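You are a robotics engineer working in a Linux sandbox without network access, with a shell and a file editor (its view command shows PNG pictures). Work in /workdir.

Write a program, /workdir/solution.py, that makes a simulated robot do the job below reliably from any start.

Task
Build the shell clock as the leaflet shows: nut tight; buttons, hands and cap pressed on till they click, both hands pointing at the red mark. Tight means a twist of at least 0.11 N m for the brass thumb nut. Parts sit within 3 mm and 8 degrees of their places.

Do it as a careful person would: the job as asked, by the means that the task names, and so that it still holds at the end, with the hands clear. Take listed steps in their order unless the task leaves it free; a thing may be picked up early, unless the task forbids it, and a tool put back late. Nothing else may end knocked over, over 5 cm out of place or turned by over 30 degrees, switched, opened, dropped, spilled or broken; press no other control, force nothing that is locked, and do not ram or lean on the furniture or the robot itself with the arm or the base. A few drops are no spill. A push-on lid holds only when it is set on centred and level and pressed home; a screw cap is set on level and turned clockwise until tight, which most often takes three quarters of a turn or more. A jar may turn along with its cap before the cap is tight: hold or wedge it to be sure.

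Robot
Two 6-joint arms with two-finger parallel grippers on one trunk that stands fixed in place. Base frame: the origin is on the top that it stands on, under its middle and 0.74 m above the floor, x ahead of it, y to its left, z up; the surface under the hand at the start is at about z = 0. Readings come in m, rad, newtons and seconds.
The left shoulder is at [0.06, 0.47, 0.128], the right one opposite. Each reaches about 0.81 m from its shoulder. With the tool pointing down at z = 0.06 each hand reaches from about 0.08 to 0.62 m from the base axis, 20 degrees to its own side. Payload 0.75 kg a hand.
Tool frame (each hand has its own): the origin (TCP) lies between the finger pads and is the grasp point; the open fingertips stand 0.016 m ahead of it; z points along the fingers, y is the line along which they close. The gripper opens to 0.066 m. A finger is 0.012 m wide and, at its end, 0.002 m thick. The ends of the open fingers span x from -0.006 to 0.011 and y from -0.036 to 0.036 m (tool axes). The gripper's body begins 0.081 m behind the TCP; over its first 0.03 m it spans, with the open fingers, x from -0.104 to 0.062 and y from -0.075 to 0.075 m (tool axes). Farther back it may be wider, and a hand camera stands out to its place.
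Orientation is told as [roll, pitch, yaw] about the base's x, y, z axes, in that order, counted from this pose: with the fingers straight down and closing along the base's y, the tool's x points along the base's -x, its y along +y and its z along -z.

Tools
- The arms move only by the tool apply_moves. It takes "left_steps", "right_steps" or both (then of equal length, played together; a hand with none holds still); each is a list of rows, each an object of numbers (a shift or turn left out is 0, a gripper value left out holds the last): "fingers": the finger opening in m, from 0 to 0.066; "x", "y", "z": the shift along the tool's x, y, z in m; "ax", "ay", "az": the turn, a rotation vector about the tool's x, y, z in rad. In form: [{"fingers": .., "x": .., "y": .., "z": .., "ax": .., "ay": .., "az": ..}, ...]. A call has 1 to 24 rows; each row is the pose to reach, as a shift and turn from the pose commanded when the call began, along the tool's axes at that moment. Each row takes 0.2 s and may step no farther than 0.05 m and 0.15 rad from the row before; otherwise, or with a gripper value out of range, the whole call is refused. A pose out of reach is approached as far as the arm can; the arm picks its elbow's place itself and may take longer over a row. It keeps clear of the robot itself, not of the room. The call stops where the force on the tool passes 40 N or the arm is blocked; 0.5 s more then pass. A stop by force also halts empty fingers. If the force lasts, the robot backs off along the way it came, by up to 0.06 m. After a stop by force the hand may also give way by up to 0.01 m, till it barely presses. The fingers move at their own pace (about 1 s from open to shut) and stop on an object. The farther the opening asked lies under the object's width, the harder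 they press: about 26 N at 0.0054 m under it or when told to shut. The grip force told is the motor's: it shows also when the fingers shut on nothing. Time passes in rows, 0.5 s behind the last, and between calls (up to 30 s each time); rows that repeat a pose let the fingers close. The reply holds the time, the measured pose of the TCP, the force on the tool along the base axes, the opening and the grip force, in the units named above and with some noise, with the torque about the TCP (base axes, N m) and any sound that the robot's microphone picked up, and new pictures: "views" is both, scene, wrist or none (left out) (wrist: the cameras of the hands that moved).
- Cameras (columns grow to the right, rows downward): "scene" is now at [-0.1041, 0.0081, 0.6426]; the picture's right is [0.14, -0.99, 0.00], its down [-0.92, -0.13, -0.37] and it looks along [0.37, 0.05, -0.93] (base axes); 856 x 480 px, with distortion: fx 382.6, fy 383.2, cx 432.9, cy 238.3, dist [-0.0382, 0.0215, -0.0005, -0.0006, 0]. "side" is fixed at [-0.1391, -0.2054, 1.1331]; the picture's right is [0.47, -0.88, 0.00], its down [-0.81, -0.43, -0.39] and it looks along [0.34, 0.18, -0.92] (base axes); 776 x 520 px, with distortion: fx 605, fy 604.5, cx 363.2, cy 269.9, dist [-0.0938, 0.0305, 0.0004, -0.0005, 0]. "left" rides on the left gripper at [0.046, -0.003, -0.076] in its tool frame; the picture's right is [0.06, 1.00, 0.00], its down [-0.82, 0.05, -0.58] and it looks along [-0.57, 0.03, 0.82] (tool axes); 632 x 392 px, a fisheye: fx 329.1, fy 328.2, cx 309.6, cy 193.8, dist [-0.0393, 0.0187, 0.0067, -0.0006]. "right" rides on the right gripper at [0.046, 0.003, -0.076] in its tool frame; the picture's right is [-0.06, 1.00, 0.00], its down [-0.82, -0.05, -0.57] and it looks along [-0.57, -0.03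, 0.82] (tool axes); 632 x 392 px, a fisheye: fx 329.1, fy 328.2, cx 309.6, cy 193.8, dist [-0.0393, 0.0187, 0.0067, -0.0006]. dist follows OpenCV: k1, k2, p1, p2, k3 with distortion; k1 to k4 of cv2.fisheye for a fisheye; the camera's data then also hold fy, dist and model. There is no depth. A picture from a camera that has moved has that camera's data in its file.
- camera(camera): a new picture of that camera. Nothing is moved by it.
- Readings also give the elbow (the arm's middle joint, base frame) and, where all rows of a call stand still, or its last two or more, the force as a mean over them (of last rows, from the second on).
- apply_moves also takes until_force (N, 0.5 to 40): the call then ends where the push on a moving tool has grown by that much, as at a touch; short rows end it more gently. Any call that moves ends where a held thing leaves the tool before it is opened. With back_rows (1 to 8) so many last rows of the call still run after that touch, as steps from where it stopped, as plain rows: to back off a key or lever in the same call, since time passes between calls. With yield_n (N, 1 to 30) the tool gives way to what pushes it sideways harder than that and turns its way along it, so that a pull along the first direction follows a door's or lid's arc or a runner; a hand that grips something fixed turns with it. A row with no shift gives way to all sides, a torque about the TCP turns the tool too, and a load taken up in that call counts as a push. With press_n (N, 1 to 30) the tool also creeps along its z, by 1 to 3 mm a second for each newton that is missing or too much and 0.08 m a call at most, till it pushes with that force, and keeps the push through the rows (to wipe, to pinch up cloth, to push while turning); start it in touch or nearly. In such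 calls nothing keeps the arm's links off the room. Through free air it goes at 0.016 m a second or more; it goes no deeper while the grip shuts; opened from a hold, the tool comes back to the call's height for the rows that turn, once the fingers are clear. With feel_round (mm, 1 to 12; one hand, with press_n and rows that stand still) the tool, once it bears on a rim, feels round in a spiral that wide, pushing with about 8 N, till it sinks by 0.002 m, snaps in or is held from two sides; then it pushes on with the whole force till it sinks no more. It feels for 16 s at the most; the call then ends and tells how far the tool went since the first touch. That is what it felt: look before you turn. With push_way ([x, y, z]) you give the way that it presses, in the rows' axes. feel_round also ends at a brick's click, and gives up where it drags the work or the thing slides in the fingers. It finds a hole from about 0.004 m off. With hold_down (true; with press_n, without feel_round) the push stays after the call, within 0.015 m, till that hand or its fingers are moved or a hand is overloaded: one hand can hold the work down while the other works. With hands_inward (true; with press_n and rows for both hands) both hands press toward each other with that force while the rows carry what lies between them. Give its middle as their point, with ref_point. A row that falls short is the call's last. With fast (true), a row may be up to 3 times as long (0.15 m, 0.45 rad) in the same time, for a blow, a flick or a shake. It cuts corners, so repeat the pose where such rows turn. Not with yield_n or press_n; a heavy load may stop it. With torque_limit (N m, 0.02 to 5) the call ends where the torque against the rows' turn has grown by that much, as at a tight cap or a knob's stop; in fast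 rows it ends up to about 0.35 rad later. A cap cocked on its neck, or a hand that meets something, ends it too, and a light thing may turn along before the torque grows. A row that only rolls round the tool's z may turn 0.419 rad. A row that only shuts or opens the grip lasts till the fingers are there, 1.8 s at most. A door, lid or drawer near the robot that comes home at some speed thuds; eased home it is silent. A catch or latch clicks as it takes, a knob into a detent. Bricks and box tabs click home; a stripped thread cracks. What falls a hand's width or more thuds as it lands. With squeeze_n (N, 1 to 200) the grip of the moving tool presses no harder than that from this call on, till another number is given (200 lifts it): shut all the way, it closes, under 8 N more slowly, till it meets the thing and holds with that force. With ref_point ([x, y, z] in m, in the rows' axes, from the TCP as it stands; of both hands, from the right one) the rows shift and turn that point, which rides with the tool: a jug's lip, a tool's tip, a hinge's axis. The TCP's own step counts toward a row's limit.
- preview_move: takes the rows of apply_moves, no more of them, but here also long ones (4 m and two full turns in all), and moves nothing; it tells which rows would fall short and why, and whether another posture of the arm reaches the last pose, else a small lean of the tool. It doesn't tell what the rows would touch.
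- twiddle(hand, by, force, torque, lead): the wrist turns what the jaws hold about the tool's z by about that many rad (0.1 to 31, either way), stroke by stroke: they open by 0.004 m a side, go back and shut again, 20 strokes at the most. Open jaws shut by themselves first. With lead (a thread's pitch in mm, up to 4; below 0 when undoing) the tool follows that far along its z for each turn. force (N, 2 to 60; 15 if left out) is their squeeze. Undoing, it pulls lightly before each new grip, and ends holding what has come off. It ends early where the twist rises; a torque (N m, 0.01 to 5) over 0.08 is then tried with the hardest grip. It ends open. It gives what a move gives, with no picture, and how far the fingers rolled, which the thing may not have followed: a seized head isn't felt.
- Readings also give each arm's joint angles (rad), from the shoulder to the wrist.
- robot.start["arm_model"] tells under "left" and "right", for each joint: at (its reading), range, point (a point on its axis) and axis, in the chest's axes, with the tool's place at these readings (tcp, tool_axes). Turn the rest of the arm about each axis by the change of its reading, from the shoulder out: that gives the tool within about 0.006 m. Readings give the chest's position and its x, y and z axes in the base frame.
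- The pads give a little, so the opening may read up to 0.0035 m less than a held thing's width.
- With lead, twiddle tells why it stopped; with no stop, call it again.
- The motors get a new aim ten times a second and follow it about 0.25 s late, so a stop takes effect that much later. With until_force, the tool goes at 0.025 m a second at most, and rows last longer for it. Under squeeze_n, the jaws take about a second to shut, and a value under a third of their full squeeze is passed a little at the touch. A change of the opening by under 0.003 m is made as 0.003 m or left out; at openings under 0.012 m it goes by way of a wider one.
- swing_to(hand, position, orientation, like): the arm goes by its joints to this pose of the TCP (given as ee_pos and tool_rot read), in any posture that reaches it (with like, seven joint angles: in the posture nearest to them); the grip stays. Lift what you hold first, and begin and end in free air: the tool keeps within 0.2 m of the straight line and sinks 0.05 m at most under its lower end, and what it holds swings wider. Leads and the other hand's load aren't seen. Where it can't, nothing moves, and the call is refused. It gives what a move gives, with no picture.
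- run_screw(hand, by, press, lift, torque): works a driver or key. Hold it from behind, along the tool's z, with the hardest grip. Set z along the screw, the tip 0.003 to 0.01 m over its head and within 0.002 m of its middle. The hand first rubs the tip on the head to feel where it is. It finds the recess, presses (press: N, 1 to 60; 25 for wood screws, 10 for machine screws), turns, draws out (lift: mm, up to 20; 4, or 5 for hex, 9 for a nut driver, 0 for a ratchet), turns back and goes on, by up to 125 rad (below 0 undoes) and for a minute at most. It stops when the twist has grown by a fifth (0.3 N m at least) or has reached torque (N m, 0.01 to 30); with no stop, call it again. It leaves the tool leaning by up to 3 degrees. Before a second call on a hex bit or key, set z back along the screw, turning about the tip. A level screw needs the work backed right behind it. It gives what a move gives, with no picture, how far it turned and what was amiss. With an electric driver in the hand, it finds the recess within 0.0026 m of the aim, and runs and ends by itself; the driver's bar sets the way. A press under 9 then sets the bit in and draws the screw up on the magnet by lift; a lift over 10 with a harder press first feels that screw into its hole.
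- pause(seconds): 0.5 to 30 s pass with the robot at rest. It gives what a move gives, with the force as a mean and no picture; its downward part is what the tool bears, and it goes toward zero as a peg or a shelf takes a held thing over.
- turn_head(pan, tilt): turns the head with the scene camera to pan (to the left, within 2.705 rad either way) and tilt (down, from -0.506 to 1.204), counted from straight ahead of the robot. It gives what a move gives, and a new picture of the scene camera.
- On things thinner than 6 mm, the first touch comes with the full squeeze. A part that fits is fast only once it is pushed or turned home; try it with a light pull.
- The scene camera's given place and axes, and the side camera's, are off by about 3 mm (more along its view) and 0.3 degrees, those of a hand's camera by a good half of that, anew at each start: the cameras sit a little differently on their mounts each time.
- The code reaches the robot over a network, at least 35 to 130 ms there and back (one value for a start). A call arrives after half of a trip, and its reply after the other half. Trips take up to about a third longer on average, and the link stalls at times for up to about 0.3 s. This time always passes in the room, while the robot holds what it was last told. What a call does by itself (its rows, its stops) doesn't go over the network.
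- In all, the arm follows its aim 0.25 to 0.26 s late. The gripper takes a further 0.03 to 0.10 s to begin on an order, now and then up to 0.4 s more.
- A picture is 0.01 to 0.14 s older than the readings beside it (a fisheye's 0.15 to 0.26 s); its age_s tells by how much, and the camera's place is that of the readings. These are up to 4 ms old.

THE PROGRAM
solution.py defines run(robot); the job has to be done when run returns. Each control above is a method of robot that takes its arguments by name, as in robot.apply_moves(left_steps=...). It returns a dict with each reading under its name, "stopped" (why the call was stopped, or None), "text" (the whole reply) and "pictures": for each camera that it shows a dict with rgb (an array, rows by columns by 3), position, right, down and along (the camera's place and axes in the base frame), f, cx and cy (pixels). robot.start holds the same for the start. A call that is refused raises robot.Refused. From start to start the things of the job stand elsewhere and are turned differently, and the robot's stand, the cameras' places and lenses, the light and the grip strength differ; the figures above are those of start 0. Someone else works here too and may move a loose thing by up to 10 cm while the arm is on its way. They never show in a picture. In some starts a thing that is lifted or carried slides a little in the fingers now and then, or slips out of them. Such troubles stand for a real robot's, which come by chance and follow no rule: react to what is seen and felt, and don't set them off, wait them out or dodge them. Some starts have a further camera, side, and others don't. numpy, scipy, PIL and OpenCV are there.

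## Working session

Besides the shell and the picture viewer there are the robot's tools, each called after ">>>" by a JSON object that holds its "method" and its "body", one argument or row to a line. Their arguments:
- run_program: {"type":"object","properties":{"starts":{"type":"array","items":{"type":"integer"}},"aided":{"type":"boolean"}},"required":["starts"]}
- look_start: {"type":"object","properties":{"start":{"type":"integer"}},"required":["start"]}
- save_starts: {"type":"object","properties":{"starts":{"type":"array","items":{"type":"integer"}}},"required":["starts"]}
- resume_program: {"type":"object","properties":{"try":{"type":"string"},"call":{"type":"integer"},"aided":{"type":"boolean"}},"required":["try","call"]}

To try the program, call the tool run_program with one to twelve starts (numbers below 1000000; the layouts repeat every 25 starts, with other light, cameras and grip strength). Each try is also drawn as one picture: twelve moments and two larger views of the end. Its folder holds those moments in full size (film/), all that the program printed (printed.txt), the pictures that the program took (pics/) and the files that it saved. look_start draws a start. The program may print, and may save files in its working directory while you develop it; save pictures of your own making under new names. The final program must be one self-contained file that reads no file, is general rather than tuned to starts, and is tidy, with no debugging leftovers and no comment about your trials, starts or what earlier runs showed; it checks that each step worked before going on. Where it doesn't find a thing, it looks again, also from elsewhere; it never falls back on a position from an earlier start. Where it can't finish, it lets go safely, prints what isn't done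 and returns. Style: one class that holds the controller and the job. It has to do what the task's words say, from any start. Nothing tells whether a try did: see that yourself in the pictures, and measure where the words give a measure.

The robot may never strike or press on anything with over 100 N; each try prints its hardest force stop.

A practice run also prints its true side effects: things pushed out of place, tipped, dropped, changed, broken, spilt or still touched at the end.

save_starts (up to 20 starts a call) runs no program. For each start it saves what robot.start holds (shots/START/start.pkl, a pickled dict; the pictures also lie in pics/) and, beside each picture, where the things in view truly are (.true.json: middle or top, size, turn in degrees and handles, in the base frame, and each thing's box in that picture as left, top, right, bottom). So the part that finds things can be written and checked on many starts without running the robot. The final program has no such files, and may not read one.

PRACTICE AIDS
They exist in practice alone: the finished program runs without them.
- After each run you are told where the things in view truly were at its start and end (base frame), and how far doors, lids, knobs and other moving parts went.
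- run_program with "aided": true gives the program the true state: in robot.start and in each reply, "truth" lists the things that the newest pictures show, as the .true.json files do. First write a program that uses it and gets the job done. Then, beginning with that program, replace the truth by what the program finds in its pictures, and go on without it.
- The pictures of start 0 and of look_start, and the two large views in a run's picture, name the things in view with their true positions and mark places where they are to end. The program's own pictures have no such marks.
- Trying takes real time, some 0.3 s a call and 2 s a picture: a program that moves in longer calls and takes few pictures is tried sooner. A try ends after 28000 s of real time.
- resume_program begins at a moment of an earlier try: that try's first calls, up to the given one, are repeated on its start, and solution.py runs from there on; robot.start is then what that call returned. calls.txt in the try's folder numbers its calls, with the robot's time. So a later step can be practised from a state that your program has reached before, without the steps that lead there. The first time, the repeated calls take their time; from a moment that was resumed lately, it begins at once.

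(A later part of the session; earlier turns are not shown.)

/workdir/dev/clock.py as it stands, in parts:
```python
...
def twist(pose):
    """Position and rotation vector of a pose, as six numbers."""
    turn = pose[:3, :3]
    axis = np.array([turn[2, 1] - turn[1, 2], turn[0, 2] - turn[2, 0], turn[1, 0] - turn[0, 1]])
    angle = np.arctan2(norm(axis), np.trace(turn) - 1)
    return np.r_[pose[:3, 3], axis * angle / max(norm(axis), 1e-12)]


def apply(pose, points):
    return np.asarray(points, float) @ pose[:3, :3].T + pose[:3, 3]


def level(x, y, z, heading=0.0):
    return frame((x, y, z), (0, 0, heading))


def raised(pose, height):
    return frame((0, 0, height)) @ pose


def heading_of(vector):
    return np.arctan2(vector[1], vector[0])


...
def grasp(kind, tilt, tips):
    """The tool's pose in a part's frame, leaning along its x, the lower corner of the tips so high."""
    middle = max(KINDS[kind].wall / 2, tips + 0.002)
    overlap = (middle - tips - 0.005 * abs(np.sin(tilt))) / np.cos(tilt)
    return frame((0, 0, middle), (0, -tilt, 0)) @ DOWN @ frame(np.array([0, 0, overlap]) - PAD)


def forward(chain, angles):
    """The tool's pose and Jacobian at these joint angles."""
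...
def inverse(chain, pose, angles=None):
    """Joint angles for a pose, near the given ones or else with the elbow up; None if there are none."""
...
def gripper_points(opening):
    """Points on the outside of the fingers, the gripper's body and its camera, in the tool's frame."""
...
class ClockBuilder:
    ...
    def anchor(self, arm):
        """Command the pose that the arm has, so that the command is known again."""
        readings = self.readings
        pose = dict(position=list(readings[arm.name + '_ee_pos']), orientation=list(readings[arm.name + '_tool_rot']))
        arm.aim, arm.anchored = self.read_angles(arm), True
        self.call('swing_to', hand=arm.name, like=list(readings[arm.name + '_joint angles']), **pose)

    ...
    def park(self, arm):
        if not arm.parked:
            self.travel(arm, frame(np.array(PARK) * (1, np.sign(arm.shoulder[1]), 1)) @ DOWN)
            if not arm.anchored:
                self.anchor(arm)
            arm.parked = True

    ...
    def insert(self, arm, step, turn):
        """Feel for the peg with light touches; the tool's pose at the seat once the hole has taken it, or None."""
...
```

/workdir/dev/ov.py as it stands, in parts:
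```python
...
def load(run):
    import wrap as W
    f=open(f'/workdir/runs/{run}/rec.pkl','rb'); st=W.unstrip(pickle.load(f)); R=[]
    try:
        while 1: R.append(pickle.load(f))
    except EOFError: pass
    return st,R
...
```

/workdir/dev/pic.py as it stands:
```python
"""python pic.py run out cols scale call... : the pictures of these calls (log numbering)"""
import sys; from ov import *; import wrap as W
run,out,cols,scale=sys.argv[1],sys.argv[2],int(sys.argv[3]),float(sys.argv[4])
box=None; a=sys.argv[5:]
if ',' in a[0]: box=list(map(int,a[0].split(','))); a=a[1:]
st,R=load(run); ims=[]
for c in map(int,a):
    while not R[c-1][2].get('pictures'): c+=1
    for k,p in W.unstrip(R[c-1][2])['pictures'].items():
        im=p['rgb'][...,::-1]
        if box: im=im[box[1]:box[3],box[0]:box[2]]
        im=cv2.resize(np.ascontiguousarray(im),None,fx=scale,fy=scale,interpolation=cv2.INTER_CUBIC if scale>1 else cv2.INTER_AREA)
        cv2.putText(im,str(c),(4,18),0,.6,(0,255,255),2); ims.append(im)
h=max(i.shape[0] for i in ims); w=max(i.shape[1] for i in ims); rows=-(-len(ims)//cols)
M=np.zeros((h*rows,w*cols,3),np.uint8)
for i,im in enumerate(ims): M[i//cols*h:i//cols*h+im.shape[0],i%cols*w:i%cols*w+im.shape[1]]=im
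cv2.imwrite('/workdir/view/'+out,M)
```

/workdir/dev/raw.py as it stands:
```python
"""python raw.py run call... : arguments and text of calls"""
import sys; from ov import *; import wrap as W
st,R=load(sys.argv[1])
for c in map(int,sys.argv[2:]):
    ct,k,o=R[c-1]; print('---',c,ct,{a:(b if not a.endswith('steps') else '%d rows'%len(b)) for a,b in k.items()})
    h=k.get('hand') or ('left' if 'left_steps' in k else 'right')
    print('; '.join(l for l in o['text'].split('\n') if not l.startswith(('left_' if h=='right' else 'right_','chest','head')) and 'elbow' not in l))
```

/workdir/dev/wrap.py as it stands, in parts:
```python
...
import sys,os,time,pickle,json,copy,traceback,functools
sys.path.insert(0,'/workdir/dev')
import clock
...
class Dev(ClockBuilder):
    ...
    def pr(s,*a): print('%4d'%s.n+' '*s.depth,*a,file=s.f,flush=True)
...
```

```bash
cd /workdir; awk '$1>=205 && $1<=232' runs/013_start7/log.txt | cut -c1-200 | grep -v "sink"; awk '$1>=133 && $1<=141' runs/013_start11/log.txt | cut -c1-200; cd dev; python raw.py 013_start11 141 | cut -c1-500;  python pic.py 013_start7 a.png 3 1.2 130,0,490,300 212 215 228
```

```text
 205 finish held-seat [ 0.1 -1.6 -0.2] F [ 2.7 -4.0  2.6] op 39.9 
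 207 fit 45 sight_face 0.84 n97 [ 0.2 -0.3  0.1 -0.9 -0.0 -3.7]
 207   off [ -6.0   2.5 -10.7  -9.5  16.3  37.4] face [299.5  -4.1   9.8]
 207 fit 46 sits 0.94 n77 [  0.3  -0.3  -0.1 -13.2  -9.9   0.0]
 207 sits -> True
 207 mount -> True
 207 STEP ('cockle', 11) True
 209 survey True face [299.5  -4.1   9.8] san:0.1 sta:1.1 sca:0.6 sca:0.7 sca:1.0 sea:1.2 sea:1.3 sea:1.4 sea:1.8 was:0.3 nut:0.9 hou:2.6 min:2.2 cap:0.2
 209 PLAN ('sea glass', 2) t=410 left cost 1.7 at [315.2 355.3  12.0] turn -30 tilt 20 spot None cpu 0.6
 211 align x1 [-1.6  0.6  0.1] lag [-1.6  5.9 12.7  1.5 -3.4  1.6]
 212 fit 47 sight_thing 0.84 n80 [  5.9  -7.7 -12.9   2.2   4.2  -0.0]
 212 inspect -> True
 212 replan ('sea glass', 2) t=418 None cpu 3.7
 214 align x1 [-0.7 -0.9 -0.9] lag [-1.6  5.9 12.7  1.5 -3.4  1.6]
 215 fit 48 sight_thing 0.71 n80 [  2.6  -1.1   1.6 -15.6 -24.9  -0.0]
 217 TEXT ['stopped in row 14 (left hand): the force on the tool passed its limit at 42 N (the readings are from after the stop); the commanded pose is now the measured one']
 217 align x2 [inf inf inf] lag [ -1.1  27.2  16.9  -3.7 -13.1   1.9]
 219 pick -> False
 219 STEP ('sea glass', 2) False
 222 survey True face [299.5  -4.1   9.8] san:0.2 sta:1.2 sca:0.6 sca:0.7 sca:1.1 sea:1.2 sea:1.4 sea:1.9 sea:2.0 was:0.3 nut:0.9 hou:2.5 min:2.1 cap:0.2
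 222 PLAN ('sea glass', 2) t=441 left cost 2.0 at [315.2 355.3  12.0] turn 180 tilt 20 spot None cpu 0.6
 225 align x1 [-2.3  2.0 -8.3] lag [ -1.1  27.2  16.9  -3.7 -13.1   1.9]
 226 fit 49 sight_thing 0.80 n80 [ -4.7  -2.9  -0.5 -14.7 -27.9  -0.0]
 226 inspect -> True
 226 replan ('sea glass', 2) t=452 left cost 2.0 at [310.4 352.5  11.5] turn 180 tilt 20 spot None cpu 0.2
 229 align x2 [-0.8  0.4 -1.5] lag [-1.3 12.8  4.4 -0.4  1.4  0.1]
 230 fit 50 sight_thing 0.78 n80 [ 0.2 -0.0  0.4 -3.5 -6.5  0.0]
 134 fit 37 sight_face 0.80 n70 [ 0.2 -0.4 -0.3 -0.5  0.8 -0.3]
 134   off [ 53.0   9.4 -12.2 -77.0 -48.7  21.0] face [296.1  40.0 -29.6]
 134 fit 38 sits 0.93 n76 [  0.3  -0.1  -0.3  -5.1 -10.2   0.0]
 134 sits -> True
 134 mount -> True
 134 STEP ('cockle', 11) True
 136 survey True face [296.1  40.0 -29.6] san:0.4 sta:2.1 sca:0.5 sca:0.6 sca:0.8 sea:1.1 sea:1.2 sea:1.3 sea:1.8 was:0.6 nut:0.5 hou:2.6 min:2.2 cap:0.4 ?:inf
 136 PLAN ('sea glass', 2) t=227 left cost 0.7 at [181.5 361.3  12.0] turn -45 tilt 5 spot None cpu 0.5
 138 align x1 [-0.8 -0.3 -0.4] lag [-2.8  9.2 11.3  0.8 -6.5 -1.6]
 139 fit 39 sight_thing 0.91 n78 [ 9.1  2.3  0.3 -1.2 -9.6  0.0]
 139 inspect -> True
 139 replan ('sea glass', 2) t=235 left cost 0.9 at [190.5 363.6  12.3] turn -90 tilt 5 spot None cpu 0.1
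 141 TEXT ["left hand out of reach, approached as far as the arm can: row 11 (row 11: the arm would meet the robot's body; short by 0.005 m and 0.0 rad)"]
 141 Traceback (most recent call last):
--- 141 apply_moves {'left_steps': '15 rows'}
time: 240.5; left_ee_pos: [0.1781, 0.3641, 0.0502]; left_tool_rot: [-0.077, -0.11, -1.49]; left_contact_force: [-0.8, -0.6, 2.6]; left_wrist_torque: [0.09, 0.04, 0.01]; left_opening: 0.044; left_finger_force: 0.0; left_joint angles: [0.562, -0.496, 0.0, 2.677, 0.162, 0.962, -1.026]; left hand out of reach, approached as far as the arm can: row 11 (row 11: the arm would meet the robot's body; short by 0.005 m and 0.0 rad); left joints allow a turn about the tool's z of: [0.0, -1.396]
```

View /workdir/view/a.png

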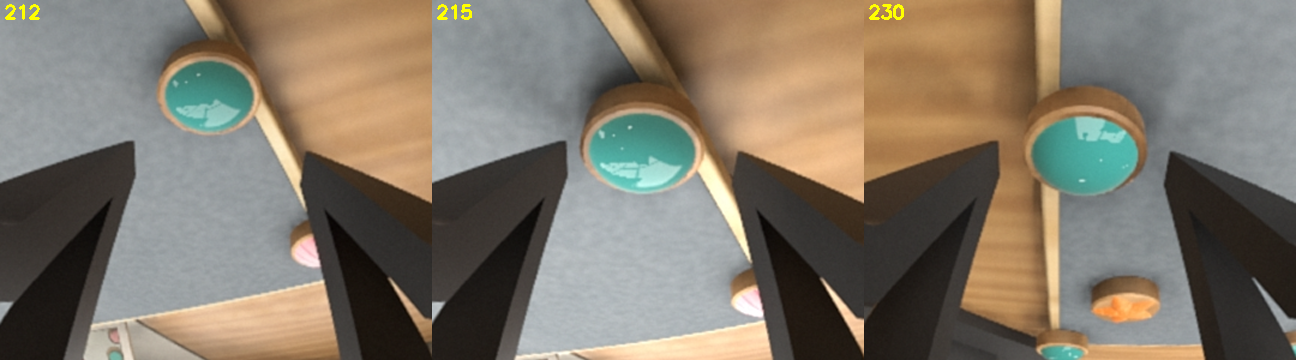

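```bash
cd /workdir; cat > solution.py <<'E'
import sys; sys.path.insert(0,'/workdir/dev')
from wrap import *
def run(robot):
    d=Dev(robot); arm=d.arms[0]; d.anchor(arm); d.park(arm); out=[]
    here=forward(arm,arm.aim)[0]
    def ok(pose):
        a=inverse(arm,pose)
        if a is None or np.any(a<arm.limits[0]+.03) or np.any(a>arm.limits[1]-.03): return 'L'
        way=[forward(arm,x)[0] for x in np.linspace(arm.aim,inverse(arm,raised(pose,.08),a) if inverse(arm,raised(pose,.08),a) is not None else a,4)[1:]]+[pose]
        rows=[dict(zip(('x','y','z','ax','ay','az'),map(float,twist(inv(here)@p)))) for p in way]
        t=robot.preview_move(left_steps=rows)['text']; out.append((pose,a,t))
        return '#' if 'row 4' in t and 'body' in t else '?' if 'short' in t.replace('none would fall short','') and 'row' in t else '.'
    for bearing,tilt in ((-.7,0),(-.7,.35)):
        for r in (.12,.14,.16,.18,.2,.22):
            d.pr(bearing,tilt,r,''.join(ok(level(*(arm.shoulder[:2]+r*np.array([np.cos(bearing),np.sin(bearing)])),.012,bearing+np.radians(t))@grasp('cockle',tilt,.0025)) for t in range(-150,151,30)))
    for x,y in ((0,.1),(0,.14),(.04,.08),(.04,.12),(.08,.04),(.08,.08),(.1,0),(.14,0)):
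        b=heading_of(np.array([x,y])-arm.shoulder[:2])
        d.pr(x,y,''.join(ok(level(x,y,0,b+np.radians(t))@grasp('cockle',0,.0025)) for t in range(-150,151,30)))
    pickle.dump(out,open('prev.pkl','wb')); print(out[0][2][:400]); print(out[60][2][:400])
E
```

```text
(no output)
```

>>> {"method": "run_program", "body": {
  "starts": [11],
  "aided": true
}}

```text
start 11: the program ran to its end; ended at 15 s after 222 calls; force stops 0; side effects: none; picture: runs/017_start11/film.png
truly, at the start (base frame, m): clock face middle [0.296, 0.044, 0.049], turned -90.0 degrees; cork washer middle [0.196, -0.156, 0.022], turned 90.0 degrees; drilled sand dollar middle [0.296, -0.156, 0.024], turned 90.0 degrees; starfish button middle [0.217, 0.402, 0.019], turned -176.0 degrees; scallop button middle [0.354, 0.385, 0.02], turned 10.0 degrees; scallop button middle [0.256, 0.224, 0.02], turned -90.0 degrees; scallop button middle [0.423, 0.245, 0.02], turned -168.0 degrees; cockle button middle [0.336, 0.224, 0.021], turned -90.0 degrees; cockle button middle [0.104, 0.305, 0.009], turned 140.0 degrees; cockle button middle [0.311, 0.291, 0.021], turned -179.0 degrees; cockle button middle [0.411, 0.294, 0.021], turned -90.0 degrees; sea glass button middle [0.115, 0.237, 0.015], turned -1.0 degrees; sea glass button middle [0.277, 0.363, 0.021], turned 131.0 degrees; sea glass button middle [0.256, 0.294, 0.021], turned -90.0 degrees; sea glass button middle [0.181, 0.364, 0.021], turned -90.0 degrees; brass thumb nut middle [0.358, -0.135, 0.016], turned 117.0 degrees
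truly, at the end (base frame, m): clock face middle [0.296, 0.044, 0.049], turned -90.0 degrees; cork washer middle [0.196, -0.156, 0.022], turned 90.0 degrees; drilled sand dollar middle [0.296, -0.156, 0.024], turned 90.0 degrees; starfish button middle [0.217, 0.402, 0.019], turned -176.0 degrees; scallop button middle [0.354, 0.385, 0.02], turned 10.0 degrees; scallop button middle [0.256, 0.224, 0.02], turned -90.0 degrees; scallop button middle [0.423, 0.245, 0.02], turned -168.0 degrees; cockle button middle [0.336, 0.224, 0.021], turned -90.0 degrees; cockle button middle [0.104, 0.305, 0.009], turned 140.0 degrees; cockle button middle [0.311, 0.291, 0.021], turned -179.0 degrees; cockle button middle [0.411, 0.294, 0.021], turned -90.0 degrees; sea glass button middle [0.115, 0.237, 0.015], turned -1.0 degrees; sea glass button middle [0.277, 0.363, 0.021], turned 131.0 degrees; sea glass button middle [0.256, 0.294, 0.021], turned -90.0 degrees; sea glass button middle [0.181, 0.364, 0.021], turned -90.0 degrees; brass thumb nut middle [0.358, -0.135, 0.016], turned 117.0 degrees
left hand would fall short: row 3, 4 (row 3: joint 6 at its end (1 is at the shoulder); short by 0.008 m and 0.576 rad; no clear posture reaches the last pose from here)
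every row is in reach
```

```bash
cd /workdir; cut -c1-200 runs/017_start11/log.txt
```

```text
   2 -0.7 0 0.12 ?##########
   2 -0.7 0 0.14 ?####.#####
   2 -0.7 0 0.16 ?###...####
   2 -0.7 0 0.18 ?#.....#.#.
   2 -0.7 0 0.2 ?..........
   2 -0.7 0 0.22 ?..........
   2 -0.7 0.35 0.12 ?##########
   2 -0.7 0.35 0.14 ?#########.
   2 -0.7 0.35 0.16 ?#########.
   2 -0.7 0.35 0.18 ?..#####...
   2 -0.7 0.35 0.2 ?..........
   2 -0.7 0.35 0.22 ?..........
   2 0 0.1 ???#??.###.
   2 0 0.14 ???........
   2 0.04 0.08 ?????.###..
   2 0.04 0.12 ???.#......
   2 0.08 0.04 ????####...
   2 0.08 0.08 ??.##......
   2 0.1 0 ??#.###...#
   2 0.14 0 ??.........
```

```bash
cd /workdir/dev; python - <<'E'
from ov import *
out=pickle.load(open('../runs/017_start11/prev.pkl','rb'))
sh=np.array([.06,.47]); A=[];B=[]
for pose,a,t in out:
    bad='row 4' in t and 'body' in t
    if not bad and 'every row' not in t: continue
    p=apply(pose,gripper_points(.044)); 
    if norm(pose[:2,3]-sh)<.26: A.append((norm(p[:,:2]-sh,axis=1).min(),norm(pose[:2,3]-sh),a[2],bad))
    else: B.append((norm(p[:,:2]-(-.01,0),axis=1).min(),norm(pose[:2,3]),bad))
A=np.array(A);B=np.array(B)
for M in(A,B):
    print('bad',np.sort(M[M[:,-1]>0,0])[::-1][:14]); print('ok',np.sort(M[M[:,-1]==0,0])[:14])
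print(A[(A[:,-1]>0)&(A[:,0]>.06)])
print(set(t for _,_,t in out if 'body' not in t and 'every' not in t and 'joint' not in t))
E
```

```text
bad [0.0918 0.0867 0.0866 0.0865 0.0857 0.0856 0.0827 0.0826 0.0809 0.0808 0.0718 0.0694 0.0693 0.0671]
ok [0.0508 0.0536 0.0704 0.0709 0.0799 0.08   0.0812 0.0838 0.0838 0.0866 0.0886 0.0886 0.0893 0.0902]
bad [0.0354 0.0306 0.0297 0.0274 0.0266 0.0243 0.0237 0.0224 0.0216 0.0209 0.0204 0.0191 0.016  0.0158]
ok [0.0099 0.013  0.0133 0.0165 0.0191 0.0209 0.0211 0.0223 0.0225 0.0226 0.025  0.028  0.0312 0.0319]
[[0.0612 0.1232 2.8027 1.    ]
 [0.067  0.14   2.7572 1.    ]
 [0.0627 0.1428 2.7494 1.    ]
 [0.0626 0.1428 2.7494 1.    ]
 [0.0671 0.14   2.7573 1.    ]
 [0.0657 0.1583 2.7049 1.    ]
 [0.0865 0.16   2.7001 1.    ]
 [0.067  0.1616 2.6953 1.    ]
 [0.067  0.1616 2.6954 1.    ]
 [0.0866 0.16   2.7002 1.    ]
 [0.0656 0.1583 2.705  1.    ]
 [0.0827 0.1783 2.6452 1.    ]
 [0.0867 0.1816 2.6353 1.    ]
 [0.0826 0.1783 2.6453 1.    ]
 [0.0659 0.1399 2.7282 1.    ]
 [0.0659 0.1399 2.7283 1.    ]
 [0.0647 0.161  2.5789 1.    ]
 [0.0856 0.1599 2.6732 1.    ]
 [0.064  0.1589 2.7807 1.    ]
 [0.0718 0.1578 2.9112 1.    ]
 [0.0641 0.1589 2.7808 1.    ]
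 [0.0857 0.1599 2.6733 1.    ]
 [0.0646 0.161  2.579  1.    ]
 [0.0808 0.1789 2.7274 1.    ]
 [0.0694 0.1781 2.8225 1.    ]
 [0.0918 0.1778 2.8615 1.    ]
 [0.0693 0.1781 2.8226 1.    ]
 [0.0809 0.1789 2.7275 1.    ]]
set()
```

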